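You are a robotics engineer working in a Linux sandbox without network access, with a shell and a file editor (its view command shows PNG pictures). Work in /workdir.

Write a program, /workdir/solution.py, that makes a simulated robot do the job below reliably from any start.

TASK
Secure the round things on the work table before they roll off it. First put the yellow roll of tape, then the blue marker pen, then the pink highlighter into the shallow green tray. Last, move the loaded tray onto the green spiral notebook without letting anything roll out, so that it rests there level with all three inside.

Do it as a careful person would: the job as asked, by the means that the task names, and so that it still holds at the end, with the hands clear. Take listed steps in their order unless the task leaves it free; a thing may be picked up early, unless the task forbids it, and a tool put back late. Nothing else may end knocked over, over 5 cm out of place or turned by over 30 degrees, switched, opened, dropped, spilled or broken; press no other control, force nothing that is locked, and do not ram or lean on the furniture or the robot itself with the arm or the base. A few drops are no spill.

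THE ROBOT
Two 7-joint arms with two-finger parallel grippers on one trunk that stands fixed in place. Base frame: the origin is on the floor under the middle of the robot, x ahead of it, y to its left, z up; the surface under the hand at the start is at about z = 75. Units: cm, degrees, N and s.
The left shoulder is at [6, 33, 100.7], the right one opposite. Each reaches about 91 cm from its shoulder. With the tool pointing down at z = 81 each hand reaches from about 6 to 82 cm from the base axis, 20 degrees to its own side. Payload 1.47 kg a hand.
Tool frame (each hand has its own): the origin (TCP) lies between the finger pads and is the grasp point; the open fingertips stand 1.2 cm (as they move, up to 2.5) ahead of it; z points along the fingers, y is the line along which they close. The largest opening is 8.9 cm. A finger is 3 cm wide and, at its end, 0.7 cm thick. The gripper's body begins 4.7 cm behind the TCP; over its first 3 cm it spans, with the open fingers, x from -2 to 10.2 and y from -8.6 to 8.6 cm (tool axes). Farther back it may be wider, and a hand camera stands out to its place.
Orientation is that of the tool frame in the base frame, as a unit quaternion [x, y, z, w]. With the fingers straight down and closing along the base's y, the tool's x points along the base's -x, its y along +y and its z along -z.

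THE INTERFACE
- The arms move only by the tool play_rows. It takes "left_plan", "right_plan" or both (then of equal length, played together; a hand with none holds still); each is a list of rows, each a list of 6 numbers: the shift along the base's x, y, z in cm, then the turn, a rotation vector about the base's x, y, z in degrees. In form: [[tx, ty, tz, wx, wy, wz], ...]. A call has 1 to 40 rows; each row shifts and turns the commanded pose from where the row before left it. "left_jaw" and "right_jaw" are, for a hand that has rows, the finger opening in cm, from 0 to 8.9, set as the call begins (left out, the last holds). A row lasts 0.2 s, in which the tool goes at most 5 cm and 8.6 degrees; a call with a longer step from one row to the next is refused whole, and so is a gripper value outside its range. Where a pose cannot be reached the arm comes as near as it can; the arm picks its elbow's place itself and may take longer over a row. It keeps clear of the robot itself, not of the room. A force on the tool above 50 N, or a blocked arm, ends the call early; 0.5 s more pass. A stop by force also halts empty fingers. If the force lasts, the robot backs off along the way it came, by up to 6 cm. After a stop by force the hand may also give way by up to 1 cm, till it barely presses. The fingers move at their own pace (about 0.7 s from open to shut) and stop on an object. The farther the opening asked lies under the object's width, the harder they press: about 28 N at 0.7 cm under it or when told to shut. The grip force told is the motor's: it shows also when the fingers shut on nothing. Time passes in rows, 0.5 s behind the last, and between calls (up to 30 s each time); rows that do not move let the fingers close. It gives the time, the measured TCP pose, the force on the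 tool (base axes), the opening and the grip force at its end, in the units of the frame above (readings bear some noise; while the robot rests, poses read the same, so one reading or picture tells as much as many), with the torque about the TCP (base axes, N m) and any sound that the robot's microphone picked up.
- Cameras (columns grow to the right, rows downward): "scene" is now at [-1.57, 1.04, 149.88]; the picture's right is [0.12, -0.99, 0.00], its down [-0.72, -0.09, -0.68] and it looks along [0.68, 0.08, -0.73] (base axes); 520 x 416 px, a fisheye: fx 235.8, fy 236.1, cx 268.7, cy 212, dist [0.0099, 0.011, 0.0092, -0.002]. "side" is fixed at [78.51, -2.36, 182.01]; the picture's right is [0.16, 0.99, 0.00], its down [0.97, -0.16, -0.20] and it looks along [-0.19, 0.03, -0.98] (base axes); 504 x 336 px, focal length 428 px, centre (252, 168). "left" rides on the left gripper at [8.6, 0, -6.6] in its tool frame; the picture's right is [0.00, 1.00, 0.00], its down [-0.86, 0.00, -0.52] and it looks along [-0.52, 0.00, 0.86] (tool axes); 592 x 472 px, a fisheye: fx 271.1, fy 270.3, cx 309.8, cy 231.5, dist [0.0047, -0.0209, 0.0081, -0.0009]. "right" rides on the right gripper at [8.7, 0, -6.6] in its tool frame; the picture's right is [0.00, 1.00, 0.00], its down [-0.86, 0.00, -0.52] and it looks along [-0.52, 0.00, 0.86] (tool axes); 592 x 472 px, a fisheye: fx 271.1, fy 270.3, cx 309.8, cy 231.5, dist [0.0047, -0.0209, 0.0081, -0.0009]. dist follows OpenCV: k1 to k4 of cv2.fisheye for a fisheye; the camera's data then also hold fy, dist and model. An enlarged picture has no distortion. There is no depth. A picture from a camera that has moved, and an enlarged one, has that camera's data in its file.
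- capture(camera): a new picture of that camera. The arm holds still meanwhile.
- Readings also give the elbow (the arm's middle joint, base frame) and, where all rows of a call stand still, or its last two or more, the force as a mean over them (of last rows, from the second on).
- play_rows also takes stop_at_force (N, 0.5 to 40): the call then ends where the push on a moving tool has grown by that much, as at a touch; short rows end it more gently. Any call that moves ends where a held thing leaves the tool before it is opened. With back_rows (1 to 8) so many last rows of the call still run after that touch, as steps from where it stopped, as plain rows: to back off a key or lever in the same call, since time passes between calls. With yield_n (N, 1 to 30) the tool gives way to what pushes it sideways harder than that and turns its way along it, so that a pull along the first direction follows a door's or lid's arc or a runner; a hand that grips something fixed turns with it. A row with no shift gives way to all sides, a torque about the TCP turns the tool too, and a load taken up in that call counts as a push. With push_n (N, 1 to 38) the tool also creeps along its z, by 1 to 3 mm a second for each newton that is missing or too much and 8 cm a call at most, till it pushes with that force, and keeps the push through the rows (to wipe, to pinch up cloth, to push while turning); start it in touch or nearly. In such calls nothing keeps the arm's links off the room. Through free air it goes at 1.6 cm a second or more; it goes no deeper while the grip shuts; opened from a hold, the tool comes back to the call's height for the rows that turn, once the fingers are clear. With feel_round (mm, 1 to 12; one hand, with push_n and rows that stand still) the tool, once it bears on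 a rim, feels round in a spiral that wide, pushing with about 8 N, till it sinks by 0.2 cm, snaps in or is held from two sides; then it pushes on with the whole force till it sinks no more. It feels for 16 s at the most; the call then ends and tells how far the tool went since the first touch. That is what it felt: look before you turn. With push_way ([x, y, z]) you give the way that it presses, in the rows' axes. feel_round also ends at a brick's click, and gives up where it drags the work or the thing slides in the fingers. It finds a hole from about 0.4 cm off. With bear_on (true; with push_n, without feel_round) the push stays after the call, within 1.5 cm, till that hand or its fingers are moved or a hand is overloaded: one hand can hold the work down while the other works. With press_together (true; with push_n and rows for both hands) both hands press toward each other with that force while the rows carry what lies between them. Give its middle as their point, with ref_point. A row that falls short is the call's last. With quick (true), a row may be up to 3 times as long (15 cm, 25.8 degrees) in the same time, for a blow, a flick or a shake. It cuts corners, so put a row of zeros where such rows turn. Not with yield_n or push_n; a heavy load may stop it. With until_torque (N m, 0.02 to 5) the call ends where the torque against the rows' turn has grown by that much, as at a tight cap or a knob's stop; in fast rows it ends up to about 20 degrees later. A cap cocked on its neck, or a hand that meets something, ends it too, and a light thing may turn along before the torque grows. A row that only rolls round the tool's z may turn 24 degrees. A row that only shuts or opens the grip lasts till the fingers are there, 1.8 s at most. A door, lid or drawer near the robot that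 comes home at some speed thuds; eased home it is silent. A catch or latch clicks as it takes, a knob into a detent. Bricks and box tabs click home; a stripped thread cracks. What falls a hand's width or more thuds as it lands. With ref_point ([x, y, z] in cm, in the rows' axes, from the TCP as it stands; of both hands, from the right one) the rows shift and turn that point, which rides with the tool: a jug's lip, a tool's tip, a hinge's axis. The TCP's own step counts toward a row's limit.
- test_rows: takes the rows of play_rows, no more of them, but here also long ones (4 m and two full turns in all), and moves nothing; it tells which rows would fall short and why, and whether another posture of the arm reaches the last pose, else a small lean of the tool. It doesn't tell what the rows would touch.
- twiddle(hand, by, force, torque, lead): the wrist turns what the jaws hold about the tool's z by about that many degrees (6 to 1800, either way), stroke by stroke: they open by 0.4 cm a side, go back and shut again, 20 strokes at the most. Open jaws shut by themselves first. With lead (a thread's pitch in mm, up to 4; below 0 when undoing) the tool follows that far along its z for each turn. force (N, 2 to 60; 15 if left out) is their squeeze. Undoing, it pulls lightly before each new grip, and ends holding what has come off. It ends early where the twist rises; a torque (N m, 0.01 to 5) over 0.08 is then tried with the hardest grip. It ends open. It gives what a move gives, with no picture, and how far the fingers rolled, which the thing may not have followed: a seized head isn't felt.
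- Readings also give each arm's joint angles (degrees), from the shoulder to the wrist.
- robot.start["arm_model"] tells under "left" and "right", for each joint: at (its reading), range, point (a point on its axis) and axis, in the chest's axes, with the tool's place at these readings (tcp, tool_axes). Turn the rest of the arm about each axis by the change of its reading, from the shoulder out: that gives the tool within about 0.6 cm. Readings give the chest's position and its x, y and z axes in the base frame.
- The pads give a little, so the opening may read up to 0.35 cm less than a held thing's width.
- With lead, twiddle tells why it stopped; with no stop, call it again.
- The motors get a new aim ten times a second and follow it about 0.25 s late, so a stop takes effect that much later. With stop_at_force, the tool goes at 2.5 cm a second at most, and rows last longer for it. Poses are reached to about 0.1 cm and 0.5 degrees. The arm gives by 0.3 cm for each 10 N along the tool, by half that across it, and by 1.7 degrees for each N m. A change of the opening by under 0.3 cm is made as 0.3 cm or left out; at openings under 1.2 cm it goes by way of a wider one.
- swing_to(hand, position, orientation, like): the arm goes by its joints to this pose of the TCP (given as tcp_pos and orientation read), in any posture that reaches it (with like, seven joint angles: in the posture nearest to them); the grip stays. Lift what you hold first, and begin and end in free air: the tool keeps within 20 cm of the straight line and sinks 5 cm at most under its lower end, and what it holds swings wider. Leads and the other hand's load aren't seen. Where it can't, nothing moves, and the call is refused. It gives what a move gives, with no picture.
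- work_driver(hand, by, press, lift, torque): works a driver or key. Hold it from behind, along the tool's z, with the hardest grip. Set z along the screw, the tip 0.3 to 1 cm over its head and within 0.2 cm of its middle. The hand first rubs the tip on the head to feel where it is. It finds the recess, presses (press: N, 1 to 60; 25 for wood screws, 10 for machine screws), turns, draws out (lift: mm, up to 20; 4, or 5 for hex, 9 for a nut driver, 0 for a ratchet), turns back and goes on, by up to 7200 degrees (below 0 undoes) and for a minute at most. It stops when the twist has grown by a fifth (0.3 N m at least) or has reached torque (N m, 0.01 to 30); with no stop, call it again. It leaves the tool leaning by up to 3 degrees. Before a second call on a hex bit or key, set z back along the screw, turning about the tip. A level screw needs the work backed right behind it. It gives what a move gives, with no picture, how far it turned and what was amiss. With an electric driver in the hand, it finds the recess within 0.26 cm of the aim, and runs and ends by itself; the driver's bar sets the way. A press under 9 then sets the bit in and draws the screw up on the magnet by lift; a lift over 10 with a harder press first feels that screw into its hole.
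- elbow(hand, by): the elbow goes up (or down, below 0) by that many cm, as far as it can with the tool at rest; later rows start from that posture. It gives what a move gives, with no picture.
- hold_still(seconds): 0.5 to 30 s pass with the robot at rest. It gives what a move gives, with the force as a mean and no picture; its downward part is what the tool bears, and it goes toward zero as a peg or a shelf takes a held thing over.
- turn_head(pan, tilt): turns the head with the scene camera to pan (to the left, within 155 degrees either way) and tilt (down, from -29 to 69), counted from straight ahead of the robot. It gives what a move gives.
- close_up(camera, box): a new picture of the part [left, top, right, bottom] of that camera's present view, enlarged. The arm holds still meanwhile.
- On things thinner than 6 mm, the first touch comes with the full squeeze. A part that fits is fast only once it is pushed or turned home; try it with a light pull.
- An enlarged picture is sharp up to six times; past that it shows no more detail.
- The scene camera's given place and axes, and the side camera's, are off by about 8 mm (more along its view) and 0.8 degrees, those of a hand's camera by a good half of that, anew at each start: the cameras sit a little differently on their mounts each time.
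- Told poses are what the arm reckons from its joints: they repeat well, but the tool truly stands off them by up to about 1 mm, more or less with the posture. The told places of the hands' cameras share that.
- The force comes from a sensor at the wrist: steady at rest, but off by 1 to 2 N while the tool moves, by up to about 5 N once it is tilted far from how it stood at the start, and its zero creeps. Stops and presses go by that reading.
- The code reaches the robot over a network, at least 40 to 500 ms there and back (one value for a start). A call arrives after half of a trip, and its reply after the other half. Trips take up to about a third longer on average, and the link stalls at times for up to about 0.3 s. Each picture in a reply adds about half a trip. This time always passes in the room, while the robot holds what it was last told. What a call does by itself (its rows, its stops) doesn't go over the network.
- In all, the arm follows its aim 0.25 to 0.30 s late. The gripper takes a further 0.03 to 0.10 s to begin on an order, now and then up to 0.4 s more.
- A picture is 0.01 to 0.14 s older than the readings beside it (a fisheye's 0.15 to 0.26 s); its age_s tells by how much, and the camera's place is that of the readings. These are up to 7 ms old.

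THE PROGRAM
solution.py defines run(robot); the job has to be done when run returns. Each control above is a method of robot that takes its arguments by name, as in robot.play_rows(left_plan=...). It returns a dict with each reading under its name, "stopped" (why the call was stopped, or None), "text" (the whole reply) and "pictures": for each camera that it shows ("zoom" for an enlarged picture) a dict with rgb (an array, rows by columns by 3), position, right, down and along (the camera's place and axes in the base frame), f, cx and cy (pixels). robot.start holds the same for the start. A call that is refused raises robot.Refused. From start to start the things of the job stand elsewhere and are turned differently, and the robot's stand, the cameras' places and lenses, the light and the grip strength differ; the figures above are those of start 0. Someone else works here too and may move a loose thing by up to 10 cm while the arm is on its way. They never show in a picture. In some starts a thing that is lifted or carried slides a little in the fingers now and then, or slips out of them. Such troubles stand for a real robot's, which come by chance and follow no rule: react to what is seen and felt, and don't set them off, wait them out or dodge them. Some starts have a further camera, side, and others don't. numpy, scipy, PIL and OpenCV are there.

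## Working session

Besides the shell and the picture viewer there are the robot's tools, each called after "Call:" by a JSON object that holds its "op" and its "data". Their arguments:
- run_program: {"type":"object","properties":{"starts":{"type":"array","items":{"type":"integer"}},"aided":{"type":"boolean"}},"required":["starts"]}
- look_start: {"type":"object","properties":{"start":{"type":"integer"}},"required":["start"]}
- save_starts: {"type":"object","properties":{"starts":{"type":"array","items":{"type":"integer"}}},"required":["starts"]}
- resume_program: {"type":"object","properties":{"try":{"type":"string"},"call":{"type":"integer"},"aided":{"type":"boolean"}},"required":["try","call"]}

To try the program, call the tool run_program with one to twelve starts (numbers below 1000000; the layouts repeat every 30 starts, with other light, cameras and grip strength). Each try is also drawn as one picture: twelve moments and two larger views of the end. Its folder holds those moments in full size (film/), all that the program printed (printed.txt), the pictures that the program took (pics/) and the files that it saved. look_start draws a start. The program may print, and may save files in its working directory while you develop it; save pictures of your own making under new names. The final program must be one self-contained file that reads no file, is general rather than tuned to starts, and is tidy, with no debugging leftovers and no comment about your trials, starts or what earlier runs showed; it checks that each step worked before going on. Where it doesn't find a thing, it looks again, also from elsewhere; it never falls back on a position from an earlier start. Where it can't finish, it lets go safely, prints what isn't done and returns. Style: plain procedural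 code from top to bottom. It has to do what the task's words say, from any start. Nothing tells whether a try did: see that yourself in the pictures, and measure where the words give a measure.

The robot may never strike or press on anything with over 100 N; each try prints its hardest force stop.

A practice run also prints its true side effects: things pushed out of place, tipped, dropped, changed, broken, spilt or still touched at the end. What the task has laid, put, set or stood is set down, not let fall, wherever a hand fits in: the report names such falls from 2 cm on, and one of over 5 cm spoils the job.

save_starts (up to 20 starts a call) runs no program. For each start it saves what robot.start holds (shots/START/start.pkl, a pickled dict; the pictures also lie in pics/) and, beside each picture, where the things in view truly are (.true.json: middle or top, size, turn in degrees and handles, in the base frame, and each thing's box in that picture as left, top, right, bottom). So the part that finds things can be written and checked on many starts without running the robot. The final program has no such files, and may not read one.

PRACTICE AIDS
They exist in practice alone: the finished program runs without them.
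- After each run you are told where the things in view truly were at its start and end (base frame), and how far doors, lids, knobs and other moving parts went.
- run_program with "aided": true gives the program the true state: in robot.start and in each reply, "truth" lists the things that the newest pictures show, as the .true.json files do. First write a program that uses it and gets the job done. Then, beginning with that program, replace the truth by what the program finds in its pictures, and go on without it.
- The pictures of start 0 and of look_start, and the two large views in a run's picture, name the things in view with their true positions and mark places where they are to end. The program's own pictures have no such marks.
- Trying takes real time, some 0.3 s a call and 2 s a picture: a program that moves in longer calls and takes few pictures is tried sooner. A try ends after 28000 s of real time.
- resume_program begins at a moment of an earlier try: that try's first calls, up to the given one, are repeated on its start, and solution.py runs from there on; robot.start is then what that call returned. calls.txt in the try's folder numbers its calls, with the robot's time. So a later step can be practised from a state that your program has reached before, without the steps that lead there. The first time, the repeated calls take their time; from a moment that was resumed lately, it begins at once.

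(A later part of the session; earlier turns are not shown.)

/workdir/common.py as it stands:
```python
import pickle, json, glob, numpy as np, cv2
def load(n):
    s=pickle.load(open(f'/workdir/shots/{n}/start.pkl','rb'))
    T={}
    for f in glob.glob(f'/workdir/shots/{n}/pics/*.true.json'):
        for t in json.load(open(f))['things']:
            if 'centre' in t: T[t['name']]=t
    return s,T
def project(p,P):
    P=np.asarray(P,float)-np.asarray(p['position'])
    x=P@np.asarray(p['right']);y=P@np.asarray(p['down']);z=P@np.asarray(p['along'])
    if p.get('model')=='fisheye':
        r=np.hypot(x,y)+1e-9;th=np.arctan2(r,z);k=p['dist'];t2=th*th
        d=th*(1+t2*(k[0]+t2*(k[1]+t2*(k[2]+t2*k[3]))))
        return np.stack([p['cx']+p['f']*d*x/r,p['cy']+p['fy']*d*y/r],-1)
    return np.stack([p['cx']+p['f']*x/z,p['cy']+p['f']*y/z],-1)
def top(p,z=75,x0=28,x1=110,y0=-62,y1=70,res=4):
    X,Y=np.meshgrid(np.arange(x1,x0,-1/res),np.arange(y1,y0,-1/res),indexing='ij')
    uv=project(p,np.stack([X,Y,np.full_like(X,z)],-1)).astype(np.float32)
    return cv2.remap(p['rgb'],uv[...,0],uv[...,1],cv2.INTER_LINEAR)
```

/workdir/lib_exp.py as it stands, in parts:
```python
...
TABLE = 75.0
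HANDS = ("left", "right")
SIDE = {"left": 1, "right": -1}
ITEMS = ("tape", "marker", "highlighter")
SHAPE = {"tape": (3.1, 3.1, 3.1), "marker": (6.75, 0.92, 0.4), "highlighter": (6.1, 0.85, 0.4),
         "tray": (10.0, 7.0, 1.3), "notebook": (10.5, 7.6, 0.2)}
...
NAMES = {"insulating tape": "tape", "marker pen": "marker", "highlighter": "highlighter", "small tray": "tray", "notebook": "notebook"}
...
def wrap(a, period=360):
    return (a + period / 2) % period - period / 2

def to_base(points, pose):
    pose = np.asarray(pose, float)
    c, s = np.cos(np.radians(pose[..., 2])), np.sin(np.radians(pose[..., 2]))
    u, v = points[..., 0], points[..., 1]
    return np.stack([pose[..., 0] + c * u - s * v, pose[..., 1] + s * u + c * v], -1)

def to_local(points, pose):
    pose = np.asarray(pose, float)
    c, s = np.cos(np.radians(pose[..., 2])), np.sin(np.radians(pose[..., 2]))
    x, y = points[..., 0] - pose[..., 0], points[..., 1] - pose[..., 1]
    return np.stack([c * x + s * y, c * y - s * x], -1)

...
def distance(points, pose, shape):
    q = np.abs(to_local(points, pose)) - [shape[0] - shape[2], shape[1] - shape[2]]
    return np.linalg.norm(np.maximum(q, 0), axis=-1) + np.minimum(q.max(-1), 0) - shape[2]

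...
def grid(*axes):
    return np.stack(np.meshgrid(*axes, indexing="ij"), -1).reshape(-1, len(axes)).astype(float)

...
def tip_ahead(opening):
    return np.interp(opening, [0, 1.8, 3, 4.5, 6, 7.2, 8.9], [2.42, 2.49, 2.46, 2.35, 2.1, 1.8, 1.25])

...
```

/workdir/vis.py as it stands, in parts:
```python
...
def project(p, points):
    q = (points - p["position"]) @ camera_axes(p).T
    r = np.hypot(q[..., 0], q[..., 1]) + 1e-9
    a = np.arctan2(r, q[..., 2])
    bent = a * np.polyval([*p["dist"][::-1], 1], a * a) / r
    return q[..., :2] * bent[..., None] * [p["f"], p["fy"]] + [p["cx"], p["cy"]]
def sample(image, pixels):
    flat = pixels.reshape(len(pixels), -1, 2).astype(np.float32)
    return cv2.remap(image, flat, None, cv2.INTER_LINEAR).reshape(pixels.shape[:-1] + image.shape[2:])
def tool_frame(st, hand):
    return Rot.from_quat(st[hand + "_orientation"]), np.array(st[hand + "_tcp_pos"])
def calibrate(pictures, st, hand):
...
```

```bash
cd /workdir && cat >> vis.py <<'E'

SHAPE["cloth"] = (7.25, 7.25, 0.1)
COLOURS = {"yellow": (0.17, -1.0), "pink": (0.42, 0.13), "blue": (-0.3, 0.48), "white": (0.0, -0.01),
           "mint": (-0.14, -0.05), "green": (-0.52, -0.48), "sky": (-0.2, 0.2), "wood": (0.1, -0.31)}
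LABEL = {name: i + 1 for i, name in enumerate(COLOURS)}
PAINT = {"tape": [("yellow", -4, 4)], "marker": [("blue", 1.3, 7), ("white", -7, 1.3)], "highlighter": [("pink", -7, 7), ("white", 0, 0)],
         "tray": [("mint", -11, 11)], "notebook": [("green", -11, 11)], "cloth": [("sky", -8, 8)]}
LAYERS = {"tape": [(0.95, 0), (0.1, 0), (1.85, 0)], "marker": [(0.9, 0), (0.26, 0.26), (1.54, 0.26)],
          "highlighter": [(0.85, 0), (0.25, 0.25), (1.45, 0.25)], "tray": [(1.5, 0), (0.6, 0), (2.45, 0)],
          "notebook": [(1.3, 0)], "cloth": [(0.1, 0)]}
CELL = 0.4
AREA = np.stack(np.meshgrid(np.arange(20, 108, CELL), np.arange(-66, 66, CELL), indexing="ij"), -1)

def at_height(points, z):
    return np.concatenate([points, np.full(points.shape[:-1] + (1,), z)], -1)

def tint(rgb):
    return np.log((rgb[..., [0, 2]] + 2) / (rgb[..., [1]] + 2))

def make_view(picture, st, hand, shift, wood=None):
    view = dict(picture)
    turn, tcp = tool_frame(st, hand)
    view["position"] = picture["position"] + turn.apply(shift)
    rgb = cv2.GaussianBlur(picture["rgb"].astype(np.float32), (0, 0), 0.8)
    housing = np.r_[rgb[-17:, 170:220], rgb[-17:, 400:450]].reshape(-1, 3)
    white = np.median(housing[housing.sum(1) >= np.median(housing.sum(1))], 0)
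    tints = tint(rgb) - tint(white)
    if wood is None:
        patch = at_height(grid(np.arange(47, 70), np.arange(-15, 30) - (15 if hand == "right" else 0)), TABLE)
        seen = sample(tints, project(view, patch))
        wood = np.median(seen[np.linalg.norm(seen - COLOURS["wood"], axis=1) < 0.22], 0)
    view["wood"] = wood
    colours = np.array(list(dict(COLOURS, wood=wood).values()), np.float32)
    labels = 1 + np.linalg.norm(tints[:, :, None] - colours, axis=-1).argmin(-1).astype(np.uint8)
    light = rgb.max(2) / white.max()
    labels[(light < 0.13) | ((light < 0.33) & (np.linalg.norm(tints, axis=2) < 0.2))] = 0
    labels[-65:] = 0
    view["labels"] = labels
    return view

def labels_at(view, points):
    pixels = project(view, points)
    flat = pixels.reshape(len(pixels), -1, 2).astype(np.float32)
    return cv2.remap(view["labels"], flat, None, cv2.INTER_NEAREST).reshape(pixels.shape[:-1])

def votes(name, labels):
    own = np.isin(labels, [LABEL[c] for c, _, _ in PAINT[name]])
    hidden = [0] if name in ITEMS else [0] + [LABEL[c] for c in ("yellow", "pink", "blue", "white", "mint")]
    return np.where(own, 1.0, np.where(np.isin(labels, hidden), 0.0, -1.0))

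def search(name, views, level):
    tops = np.array([labels_at(v, at_height(AREA, level + LAYERS[name][0][0])) for v in views])
    seen = np.maximum((tops > 0).sum(0), 1)
    maps = [((tops == LABEL[c]).sum(0) / seen).astype(np.float32) for c, _, _ in PAINT[name]]
    band = max(1.0, 0.35 * SHAPE[name][1])
    n = int((np.hypot(*SHAPE[name][:2]) + band + 1) / CELL)
    cells = CELL * grid(np.arange(-n, n + 1), np.arange(-n, n + 1)).reshape(2 * n + 1, 2 * n + 1, 2)
    best = (-np.inf, None)
    for yaw in np.arange(0, {"tape": 1, "marker": 360, "cloth": 90}.get(name, 180), 7.5):
        d, u = distance(cells, (0, 0, yaw), SHAPE[name]), to_local(cells, (0, 0, yaw))[..., 0]
        inner, outer = (d < 0) & (d > -band), (d > 0.4) & (d < band + 0.4)
        parts = [cv2.filter2D(m, -1, (inner & (u > a) & (u < b)) / inner.sum() - outer / outer.sum(), borderType=cv2.BORDER_CONSTANT)
                 for m, (_, a, b) in zip(maps, PAINT[name])]
        score = np.sum(parts, 0) if name != "marker" else 2 * np.min(parts, 0)
        i = np.unravel_index(score.argmax(), score.shape)
        if score[i] > best[0]:
            best = (score[i], np.array([*AREA[i], yaw]))
    return best[1]

def fit(name, views, pose, level):
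    shape, (heights, insets) = SHAPE[name], np.array(LAYERS[name]).T
    scale = np.array([1, 1, 0 if name == "tape" else 57.3 / shape[0]])
    def silhouette(rays, pose):
        return (distance(rays, pose, shape) + insets[:, None]).min(0)
    for soft in (0.35, 0.2, 0.12):
        step = soft * (1 if name in ITEMS else 1.3)
        cells = to_base(grid(*[np.arange(-a - 3.5, a + 3.5, step) for a in shape[:2]]), pose + [0, 0, 3])
        rays, weights = [], []
        for view in views:
            eye = view["position"]
            spread = (eye[2] - level - heights) / (eye[2] - level - heights[0])
            through = eye[:2] + spread[:, None, None] * (cells - eye[:2])
            near = np.abs(silhouette(through, pose)) < 0.5 + 3 * soft
            rays.append(through[:, near])
            weights.append(votes(name, labels_at(view, at_height(cells[near], level + heights[0]))))
        rays, weights = np.concatenate(rays, 1), np.concatenate(weights)
        def misfit(change):
            return np.mean(weights * np.tanh(silhouette(rays, pose + change * scale) / soft)) + 0.002 * change @ change
        simplex = np.r_[np.zeros((1, 3)), 2 * soft * np.eye(3)]
        pose = pose + scale * minimize(misfit, np.zeros(3), method="Nelder-Mead", options={"initial_simplex": simplex, "xatol": 0.02, "fatol": 1e-4}).x
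    d = silhouette(rays, pose)
    inner, outer = weights[(d < -0.15) & (d > -0.8)], -weights[(d > 0.15) & (d < 0.8)]
    support = min(inner.mean(), outer.mean())
    agreement = min(inner.sum() / (np.abs(inner).sum() + 1), outer.sum() / (np.abs(outer).sum() + 1))
    return pose, support, agreement
E
cat > an5.py <<'E'
from common import load
from vis import *
import time,sys
def tp(t,n): return np.array([*t['centre'][:2],t['yaw']+(90 if n=='notebook' else 0)])
for run in sys.argv[1:]:
    L=pickle.load(open(f'runs/{run}/log.pkl','rb'))
    s,_=load(int(run.split('start')[1]))
    sh={};wood={}
    for h in HANDS:
        l=[l for l in L if l['hand']==h and l['tag']=='survey'][0]
        sh[h],sc=calibrate([s['pictures'][h],l['pic']],l['state'],h); wood[h]=make_view(l['pic'],l['state'],h,sh[h])['wood']; print(h,sh[h],sc,wood[h])
    for l in L:
        if l['hand']=='scene': continue
        v=make_view(l['pic'],l['state'],l['hand'],sh[l['hand']],wood[l['hand']])
        names=list(NAMES.values()) if l['tag'].startswith('survey') else [l['tag'].split()[1]]+(['tray'] if l['tag'].split()[0] in('over','placed') and 'tray' not in l['tag'] else [])
        out=[];t0=time.time()
        for n in names:
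            t=l['truth'].get(n)
            if t is None: continue
            lev=t['foot_top_z'][0]
            p,su,ag=fit(n,[v],search(n,[v],lev),lev); e=p-tp(t,n); e[2]=0 if n=='tape' else wrap(e[2],180)
            out.append(f"{n[:4]} {e[0]:.2f},{e[1]:.2f},{e[2]:.1f} s{su:.2f} a{ag:.2f}")
        print(l['hand'][0],l['tag'][:9],' | '.join(out),f'{time.time()-t0:.1f}s')
E
python3 an5.py 004_start0
```

```text
left [-0.48 -0.06  0.75] 0.91075706 [ 0.14 -0.27]
right [ 0.06 -0.03  0.57] 0.94783473 [ 0.14 -0.27]
l survey tape 0.61,-0.39,0.0 s0.75 a0.75 | mark 0.24,-0.31,1.2 s0.77 a0.77 | high 0.29,-0.81,-0.4 s0.97 a0.97 | tray 0.60,-0.64,-1.1 s0.90 a0.98 | note 0.58,-0.54,-0.2 s0.68 a0.74 1.1s
r survey tape -0.43,-0.19,0.0 s0.95 a0.95 | mark -1.06,0.01,2.5 s0.75 a0.75 | high 0.05,0.03,0.4 s1.00 a1.00 | tray -0.14,-0.01,0.3 s0.86 a0.99 | note 0.35,0.53,1.0 s0.68 a0.68 1.2s
l look tape tape 0.30,-0.13,0.0 s0.97 a0.96 0.1s
l hover tap tape 0.29,-0.11,0.0 s1.00 a1.00 0.1s
l lifted ta tape 0.32,-0.16,0.0 s0.80 a0.98 0.1s
l over tape tape 0.17,-0.37,0.0 s0.73 a0.97 | tray -0.45,-0.28,-0.1 s0.29 a0.39 0.3s
l placed ta tape -0.12,0.03,0.0 s0.86 a0.86 | tray -0.33,-0.39,0.1 s0.73 a0.86 0.2s
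l look mark mark 0.04,-0.05,0.9 s0.57 a0.57 0.5s
l hover mar mark 0.10,-0.01,0.5 s0.83 a0.83 0.5s
l lifted ma mark -0.13,0.12,-0.6 s0.43 a0.68 0.5s
l over mark mark -0.08,-0.10,-0.3 s0.41 a0.65 | tray 0.24,-0.10,0.9 s0.58 a0.81 0.7s
l placed ma mark 0.04,-0.08,-0.5 s0.91 a0.91 | tray 0.28,-0.04,-0.1 s0.83 a0.96 0.7s
r look high high 0.01,-0.05,0.5 s1.00 a1.00 0.3s
r hover hig high 0.08,0.00,0.5 s0.98 a0.98 0.3s
r lifted hi high 0.15,0.07,0.6 s0.48 a0.82 0.3s
r over high high 0.18,0.22,0.3 s0.39 a0.71 | tray 0.10,0.26,2.5 s0.52 a0.79 0.5s
r placed hi high -0.16,-0.10,1.2 s0.58 a0.60 | tray -0.03,0.13,1.1 s0.75 a0.96 0.4s
r look note note 0.38,0.22,0.9 s0.41 a0.53 0.1s
r look tray tray 0.00,0.08,0.8 s0.84 a0.98 0.2s
r hover tra tray 0.07,-0.15,0.7 s0.73 a0.95 0.2s
r lifted tr tray -0.05,-0.37,0.5 s0.47 a0.80 0.2s
r over tray tray -0.64,-0.01,1.2 s0.23 a0.36 0.2s
r placed tr tray 0.10,0.12,0.5 s0.84 a0.97 0.2s
l survey en tape 0.80,-1.51,0.0 s0.60 a0.60 | mark 0.75,-1.39,-0.3 s0.64 a0.64 | high 0.32,-1.55,6.3 s-0.40 a-0.52 | tray 0.82,-1.02,-1.0 s0.45 a0.65 | note 0.50,-0.63,-1.6 s0.03 a0.10 1.1s
r survey en tape 0.30,0.29,0.0 s0.50 a0.98 | mark 0.40,0.27,0.8 s0.51 a0.88 | high 0.40,0.15,0.3 s-0.08 a-0.45 | tray 0.84,-16.45,48.8 s-0.29 a-0.69 | note 0.51,0.01,-5.3 s-0.07 a-0.38 1.2s
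```

```bash
cd /workdir && cat > an6.py <<'E'
from common import load
from vis import *
import time,sys
PAL=np.array([(0,0,0),(0,255,255),(180,105,255),(255,0,0),(255,255,255),(150,220,120),(0,110,0),(255,190,120),(60,100,140)],np.uint8)
run=sys.argv[1]
L=pickle.load(open(f'runs/{run}/log.pkl','rb'))
s,_=load(int(run.split('start')[1])%30)
ims=[]
for i in map(int,sys.argv[2:]):
    l=L[i]; v=make_view(l['pic'],l['state'],l['hand'],np.zeros(3),np.array([0.14,-0.27]))
    ims.append(np.vstack([cv2.resize(l['pic']['rgb'][:,:,::-1].copy(),(400,320)),cv2.resize(PAL[v['labels']],(400,320),interpolation=cv2.INTER_NEAREST)]))
cv2.imwrite('v/a.jpg',np.hstack(ims),[1,92])
for l in L:
    if l['hand']=='scene': continue
    rgb=l['pic']['rgb'].astype(np.float32); h=np.r_[rgb[-17:, 170:220], rgb[-17:, 400:450]].reshape(-1, 3); w=np.median(h[h.sum(1)>=np.median(h.sum(1))],0)
    w2=np.median(rgb[-8:,260:360].reshape(-1,3),0)
    print(l['hand'][0],l['tag'][:8],int(w.mean()),tint(w),tint(w2),end=' ; ')
E
python3 an6.py 004_start0 5 7 22 26
```

```text
l survey 137 [ 0.01 -0.01] [ 0.01 -0.01] ; r survey 129 [ 0.01 -0.02] [ 0.01 -0.01] ; l look tap 118 [ 0.02 -0.05] [ 0.02 -0.05] ; l hover ta 131 [ 0.05 -0.07] [ 0.05 -0.08] ; l lifted t 122 [ 0.05 -0.07] [ 0.05 -0.08] ; l over tap 119 [ 0.03 -0.08] [ 0.02 -0.1 ] ; l placed t 123 [ 0.02 -0.05] [ 0.03 -0.05] ; l look mar 121 [ 0.04 -0.04] [ 0.02 -0.05] ; l hover ma 127 [ 0.03 -0.06] [ 0.05 -0.08] ; l lifted m 130 [ 0.03 -0.05] [ 0.05 -0.08] ; l over mar 120 [ 0.02 -0.04] [ 0.02 -0.04] ; l placed m 125 [ 0.03 -0.02] [ 0.02 -0.03] ; r look hig 121 [ 0.04 -0.07] [ 0.02 -0.07] ; r hover hi 120 [ 0.04 -0.09] [ 0.04 -0.09] ; r lifted h 110 [ 0.04 -0.08] [ 0.04 -0.09] ; r over hig 110 [ 0.07 -0.08] [ 0.07 -0.09] ; r placed h 113 [ 0.03 -0.05]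 [ 0.04 -0.06] ; r look not 118 [ 0.01 -0.03] [ 0.02 -0.02] ; r look tra 121 [ 0.02 -0.03] [ 0.02 -0.03] ; r hover tr 111 [ 0.02 -0.04] [ 0.03 -0.04] ; r lifted t 117 [ 0.03 -0.03] [ 0.03 -0.04] ; r over tra 98 [ 0.   -0.01] [ 0.   -0.01] ; r placed t 130 [ 0.02 -0.01] [ 0.02 -0.01] ; l survey e 149 [ 0.01 -0.01] [0.01 0.  ] ; r survey e 131 [ 0.01 -0.02] [ 0.01 -0.02] ; 
```

View /workdir/v/a.jpg

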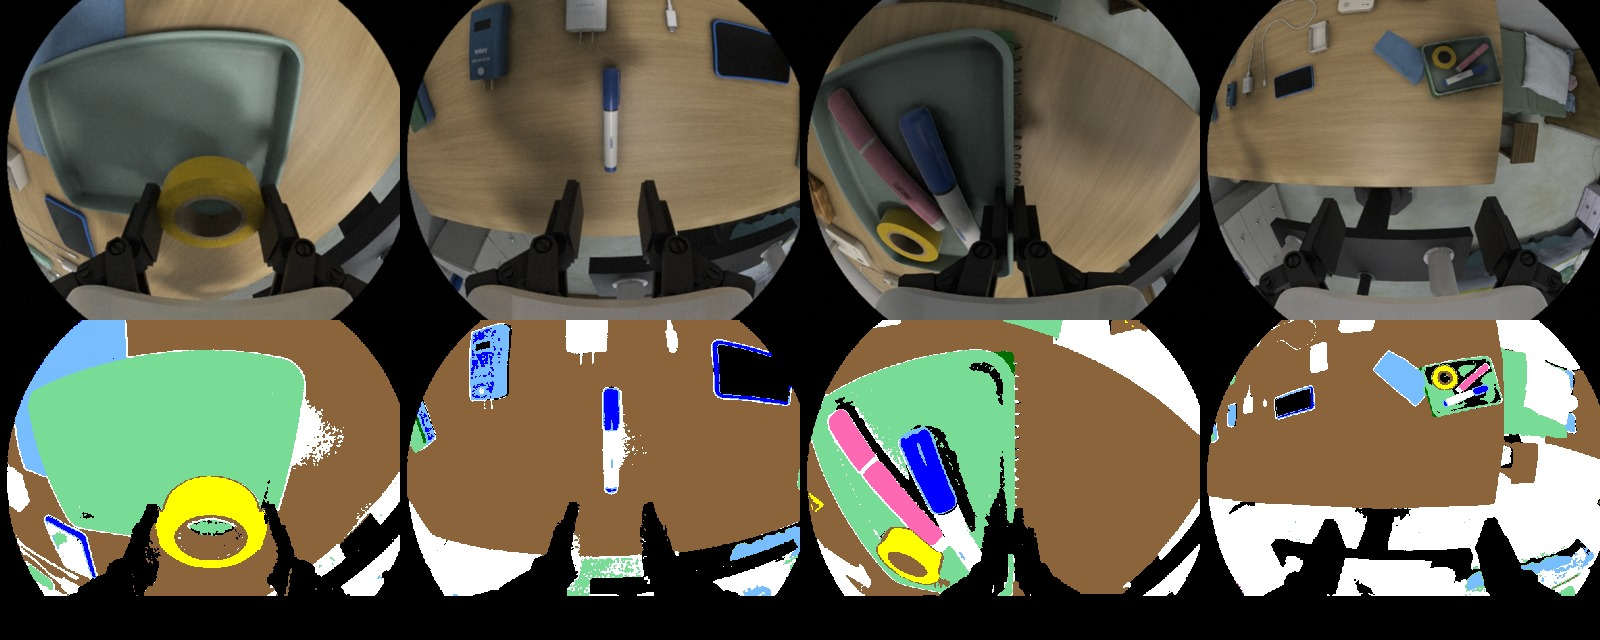

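```bash
cd /workdir && python3 - <<'E'
s=open('vis.py').read()
a=s.index('def make_view'); b=s.index('def labels_at')
s=s[:a]+'''def references(picture, hand):
    rgb = cv2.GaussianBlur(picture["rgb"].astype(np.float32), (0, 0), 0.8)
    housing = np.r_[rgb[-17:, 170:220], rgb[-17:, 400:450]].reshape(-1, 3)
    white = tint(np.median(housing[housing.sum(1) >= np.median(housing.sum(1))], 0))
    patch = at_height(grid(np.arange(47, 70), np.arange(-22, 23) + 8 * SIDE[hand]), TABLE)
    seen = sample(tint(rgb), project(picture, patch)) - white
    return white, np.median(seen[np.linalg.norm(seen - COLOURS["wood"], axis=1) < 0.22], 0)

def make_view(picture, st, hand, shift, refs):
    view = dict(picture)
    white, wood = refs
    turn, tcp = tool_frame(st, hand)
    view["position"] = picture["position"] + turn.apply(shift)
    rgb = cv2.GaussianBlur(picture["rgb"].astype(np.float32), (0, 0), 0.8)
    tints = tint(rgb) - white
    colours = np.array([*dict(COLOURS, wood=wood).values(), 0.65 * wood], np.float32)
    labels = np.linalg.norm(tints[:, :, None] - colours, axis=-1).argmin(-1)
    labels = np.minimum(labels + 1, LABEL["wood"]).astype(np.uint8)
    light = rgb.max(2) / np.median(rgb[100:280, 130:490].max(2))
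    labels[(light < 0.15) | ((light < 0.33) & (np.linalg.norm(tints, axis=2) < 0.1))] = 0
    labels[-60:] = 0
    y, z = st[hand + "_gripper_width"] / 2, tip_ahead(st[hand + "_gripper_width"])
    for side in (-1, 1):
        finger = [(x, side * (y + t), z + 0.1 - back) for back, thick in ((0, 0.9), (1.7, 1.6), (6.5, 5)) for x in (-1.6, 1.6) for t in (0, thick)]
        cv2.fillConvexPoly(labels, cv2.convexHull(project(view, tcp + turn.apply(finger)).round().astype(np.int32)), 0)
    view["labels"] = labels
    return view

'''+s[b:]
open('vis.py','w').write(s)
E
cat > an7.py <<'E'
from common import load
from vis import *
import time,sys
def tp(t,n): return np.array([*t['centre'][:2],t['yaw']+(90 if n=='notebook' else 0)])
for run in sys.argv[1:]:
    L=pickle.load(open(f'runs/{run}/log.pkl','rb'))
    s,_=load(int(run.split('start')[1]))
    for h in HANDS:
        l=[l for l in L if l['hand']==h and l['tag']=='survey'][0]
        sh,sc=calibrate([s['pictures'][h],l['pic']],l['state'],h); refs=references(l['pic'],h)
        data=[]
        for l in L:
            if l['hand']!=h or l['tag'].split()[0] not in('survey','look','hover','placed') or l['tag']=='survey end': continue
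            v=make_view(l['pic'],l['state'],h,sh,refs); turn,tcp=tool_frame(l['state'],h)
            for n in ('tape','highlighter','tray','marker'):
                t=l['truth'].get(n)
                if t is None or not any(x['name']==t['name'] for x in l['seen']): continue
                pose=tp(t,n); lev=t['foot_top_z'][0]; H,I=np.array(LAYERS[n]).T
                cells=to_base(grid(*[np.arange(-a-3.5,a+3.5,0.13) for a in SHAPE[n][:2]]),pose+[0,0,3]); eye=v['position']
                th=eye[:2]+((eye[2]-lev-H)/(eye[2]-lev-H[0]))[:,None,None]*(cells-eye[:2])
                near=np.abs((distance(th,pose,SHAPE[n])+I[:,None]).min(0))<0.9
                P=at_height(cells[near],lev+H[0]); w=votes(n,labels_at(v,P))
                if (w!=0).mean()<0.5: continue
                D=turn.inv().apply(P-eye); k=np.random.rand(len(D))<2500/len(D)
                data.append((turn,l['pic']['position'],D[k],w[k]*(15/np.linalg.norm(D[k],axis=1)),pose,lev+H,I,SHAPE[n]))
        def f(x,soft):
            c=0
            for turn,eye,D,w,pose,Z,I,shape in data:
                e=eye+turn.apply(x[:3]); d=(turn*Rot.from_rotvec(x[3:]/30)).apply(D)
                th=e[:2]+((Z[:,None]-e[2])/d[:,2])[...,None]*d[:,:2]
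                c+=np.mean(w*np.tanh((distance(th,pose,shape)+I[:,None]).min(0)/soft))
            return c/len(data)
        x=np.r_[sh,0,0,0]
        for soft in (0.3,0.15): x=minimize(f,x,args=(soft,),method='BFGS',options=dict(eps=1e-3,maxiter=40)).x
        lever=np.array([0,0,1.25])-[8.65,0,-6.65]
        eff=x[:3]+np.cross(x[3:]/30,lever)
        print(run,h,'finger',sh,'true',x[:3],'rot deg',np.degrees(x[3:]/30),'finger-eff',sh-eff,round(f(x,.15),2),len(data))
E
python3 an7.py 004_start0 004_start5
```

```text
004_start0 left finger [-0.48 -0.06  0.75] true [-0.38  0.1   0.53] rot deg [ 0.54 -0.57  0.34] finger-eff [-0.02 -0.04  0.3 ] -0.45 16
004_start0 right finger [ 0.06 -0.03  0.57] true [0.12 0.07 0.48] rot deg [-0.2  -0.14  0.62] finger-eff [-0.04 -0.04  0.11] -0.35 29
004_start5 left finger [0.21 0.54 0.39] true [0.34 0.58 0.14] rot deg [ 0.31 -0.51 -0.2 ] finger-eff [-0.06 -0.02  0.33] -0.35 11
004_start5 right finger [ 0.06  0.09 -0.24] true [-0.02 -0.09 -0.49] rot deg [-0.03  0.14 -0.08] finger-eff [0.06 0.17 0.23] -0.36 29
```

```bash
cd /workdir && sed -i '0,/y, z = st\[hand + "_gripper_width"\] \/ 2, tip_ahead(st\[hand + "_gripper_width"\])/s//y, z = st[hand + "_gripper_width"] \/ 2, tip_ahead(st[hand + "_gripper_width"]) - 0.3/' vis.py && grep -n "tip_ahead" vis.py && sed -i "s/wood\[h\]=make_view(l\['pic'\],l\['state'\],h,sh\[h\])\['wood'\]/wood[h]=references(l['pic'],h)/" an5.py && python3 an5.py 004_start0 004_start5
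```

```text
21:    y, z = st[hand + "_gripper_width"] / 2, tip_ahead(st[hand + "_gripper_width"]) - 0.3
74:    y, z = st[hand + "_gripper_width"] / 2, tip_ahead(st[hand + "_gripper_width"])
left [-0.48 -0.06  0.45] 0.91075706 (array([ 0.01, -0.01], dtype=float32), array([ 0.13, -0.27], dtype=float32))
right [ 0.06 -0.03  0.27] 0.94783473 (array([ 0.01, -0.01], dtype=float32), array([ 0.14, -0.27], dtype=float32))
l survey tape 0.52,-0.41,0.0 s0.75 a0.75 | mark 0.70,-0.29,0.7 s0.78 a0.78 | high 0.37,-1.03,-0.4 s0.95 a0.95 | tray 0.58,-0.84,-1.1 s0.90 a0.93 | note 0.59,-0.92,-0.1 s0.62 a0.67 1.0s
r survey tape -0.55,0.06,0.0 s0.92 a0.92 | mark -1.01,0.35,2.6 s0.57 a0.57 | high 0.04,0.05,0.5 s0.97 a0.97 | tray -0.13,0.07,0.2 s0.91 a0.96 | note 0.35,0.45,1.1 s0.78 a0.79 1.1s
l look tape tape 0.17,-0.11,0.0 s1.00 a1.00 0.1s
l hover tap tape 0.04,-0.05,0.0 s1.00 a1.00 0.1s
l lifted ta tape -0.08,-0.03,0.0 s0.58 a1.00 0.1s
l over tape tape -0.02,0.04,0.0 s0.57 a1.00 | tray -0.06,-0.14,0.4 s0.56 a0.71 0.2s
l placed ta tape -0.18,0.10,0.0 s0.94 a0.94 | tray -0.12,-0.27,0.1 s0.90 a0.93 0.2s
l look mark mark 0.11,-0.06,0.5 s0.92 a0.92 0.5s
l hover mar mark -0.08,0.03,0.7 s0.93 a0.93 0.5s
l lifted ma mark -0.11,0.14,-0.4 s0.43 a0.91 0.5s
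l over mark mark -0.24,-0.21,-0.3 s0.40 a0.84 | tray 0.22,0.00,0.5 s0.59 a0.93 0.6s
l placed ma mark -0.05,-0.06,-0.5 s0.91 a0.91 | tray 0.24,-0.02,-0.0 s0.84 a0.95 0.6s
r look high high -0.02,-0.09,0.4 s1.00 a1.00 0.2s
r hover hig high -0.04,-0.08,0.1 s0.98 a0.98 0.3s
r lifted hi high -0.03,-0.00,0.4 s0.42 a0.96 0.2s
r over high high -0.04,-0.05,-0.0 s0.34 a0.80 | tray 0.08,-0.07,1.0 s0.56 a0.91 0.4s
r placed hi high -0.28,-0.29,1.4 s0.34 a0.34 | tray 0.01,-0.06,0.9 s0.79 a0.97 0.5s
r look note note 0.36,0.21,1.0 s0.57 a0.72 0.1s
r look tray tray -0.07,0.12,0.8 s0.87 a0.95 0.2s
r hover tra tray -0.03,-0.04,1.0 s0.78 a0.96 0.2s
r lifted tr tray -0.13,-0.08,0.7 s0.46 a0.96 0.2s
r over tray tray -0.18,0.12,1.2 s0.52 a0.91 0.2s
r placed tr tray 0.03,0.13,0.5 s0.99 a0.99 0.2s
l survey en tape 0.81,-1.88,0.0 s0.63 a0.63 | mark 0.73,-1.78,0.4 s0.65 a0.67 | high 0.02,-1.94,8.4 s-0.34 a-0.41 | tray 0.80,-1.41,-1.2 s0.43 a0.56 | note 0.82,0.02,19.2 s-0.12 a-0.31 1.3s
r survey en tape 0.31,0.24,0.0 s0.94 a0.97 | mark 0.39,0.15,0.9 s0.85 a0.90 | high 0.43,0.02,0.1 s0.26 a0.47 | tray 0.04,0.43,0.7 s0.95 a0.95 | note 0.45,-0.05,-5.2 s-0.08 a-0.39 1.2s
left [0.21 0.54 0.09] 1.005298 (array([ 0.  , -0.09], dtype=float32), array([ 0.13, -0.25], dtype=float32))
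right [ 0.06  0.09 -0.54] 1.0171946 (array([-0.04, -0.04], dtype=float32), array([ 0.14, -0.24], dtype=float32))
l survey tape 0.37,-0.15,0.0 s0.99 a0.99 | mark -0.21,-0.10,0.9 s0.69 a0.69 | high 0.03,-0.26,-1.0 s0.89 a0.89 | tray 0.20,-0.32,-0.6 s0.66 a0.68 | note -0.27,-0.11,1.0 s0.60 a0.84 1.3s
r survey tape 0.11,-0.03,0.0 s0.80 a0.80 | mark -0.60,0.13,1.3 s0.71 a0.71 | high -0.18,-0.09,-0.0 s0.97 a0.97 | tray 0.05,-0.12,0.2 s0.94 a0.99 | note -0.55,-0.23,0.6 s0.87 a0.92 1.2s
l look tape tape 0.16,0.03,0.0 s1.00 a1.00 0.1s
l hover tap tape 0.03,0.01,0.0 s1.00 a1.00 0.1s
l lifted ta tape -0.01,-0.01,0.0 s0.61 a1.00 0.1s
l over tape tape 0.03,-0.03,0.0 s0.61 a0.99 | tray 1.67,-0.65,-0.1 s0.52 a0.89 0.3s
l placed ta tape -0.05,0.00,0.0 s0.96 a0.97 | tray 0.09,-0.13,-0.7 s0.93 a0.93 0.2s
r look mark mark -0.06,-0.16,0.5 s0.90 a0.90 0.5s
r hover mar mark -0.05,-0.13,0.4 s0.81 a0.81 0.5s
r lifted ma mark -4.97,3.03,1.3 s-0.11 a-0.32 0.5s
r over mark mark -0.20,-0.22,0.0 s0.45 a0.90 | tray 0.03,-0.12,-0.3 s0.64 a0.97 0.7s
r placed ma mark -0.19,-0.33,-0.1 s0.84 a0.84 | tray 0.07,-0.14,-0.5 s0.89 a0.95 0.7s
r look high high -0.15,-0.12,-0.1 s0.99 a0.99 0.3s
r hover hig high -0.15,-0.17,-0.1 s0.99 a0.99 0.3s
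r lifted hi high -2.95,-0.49,-1.0 s-0.03 a-0.08 0.3s
r over high high -0.09,-0.15,0.6 s0.41 a0.85 | tray -0.00,-0.14,-0.6 s0.51 a1.00 0.5s
r placed hi high -0.23,-0.19,0.0 s0.54 a0.54 | tray 0.04,-0.12,-0.4 s0.73 a1.00 0.5s
r look note note -0.32,-0.39,0.4 s0.74 a0.90 0.1s
r look tray tray 0.18,-0.17,-0.4 s0.79 a1.00 0.2s
r hover tra tray 0.15,-0.11,-0.3 s0.76 a1.00 0.2s
```

```bash
cd /workdir && cat > an6.py <<'E'
from common import load
from vis import *
import time,sys
PAL=np.array([(0,0,0),(0,255,255),(180,105,255),(255,0,0),(255,255,255),(150,220,120),(0,110,0),(255,190,120),(60,100,140)],np.uint8)
run=sys.argv[1]
L=pickle.load(open(f'runs/{run}/log.pkl','rb'))
ims=[]
for i in map(int,sys.argv[2:]):
    l=L[i]; ref=references([k for k in L if k['hand']==l['hand']][0]['pic'],l['hand']); v=make_view(l['pic'],l['state'],l['hand'],np.zeros(3),ref); print(l['tag'],[t['name'] for t in l['seen']])
    ims.append(np.vstack([cv2.resize(l['pic']['rgb'][:,:,::-1].copy(),(400,320)),cv2.resize(PAL[v['labels']],(400,320),interpolation=cv2.INTER_NEAREST)]))
cv2.imwrite('v/a.jpg',np.hstack(ims),[1,92])
E
python3 an6.py 004_start5 5 9 14 16
```

```text
over tape ['insulating tape', 'small tray', 'marker pen', 'highlighter', 'small tray', 'notebook', 'screen cloth', 'gadget drawer', 'blue phone power key', 'blue phone', 'empty cable box', 'lamp button', 'lamp head', 'cordless reading lamp', 'table phone plug']
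lifted marker ['insulating tape', 'small tray', 'marker pen', 'highlighter', 'small tray', 'notebook', 'gadget drawer', 'blue phone', 'screen cloth', 'table phone plug', 'empty cable box']
lifted highlighter ['insulating tape', 'small tray', 'marker pen', 'highlighter', 'small tray', 'notebook', 'gadget drawer', 'screen cloth']
placed highlighter ['insulating tape', 'small tray', 'marker pen', 'highlighter', 'small tray', 'notebook', 'screen cloth', 'lamp head', 'empty cable box', 'blue phone', 'gadget drawer', 'lamp button', 'cordless reading lamp', 'wooden phone stand', 'table phone plug']
```

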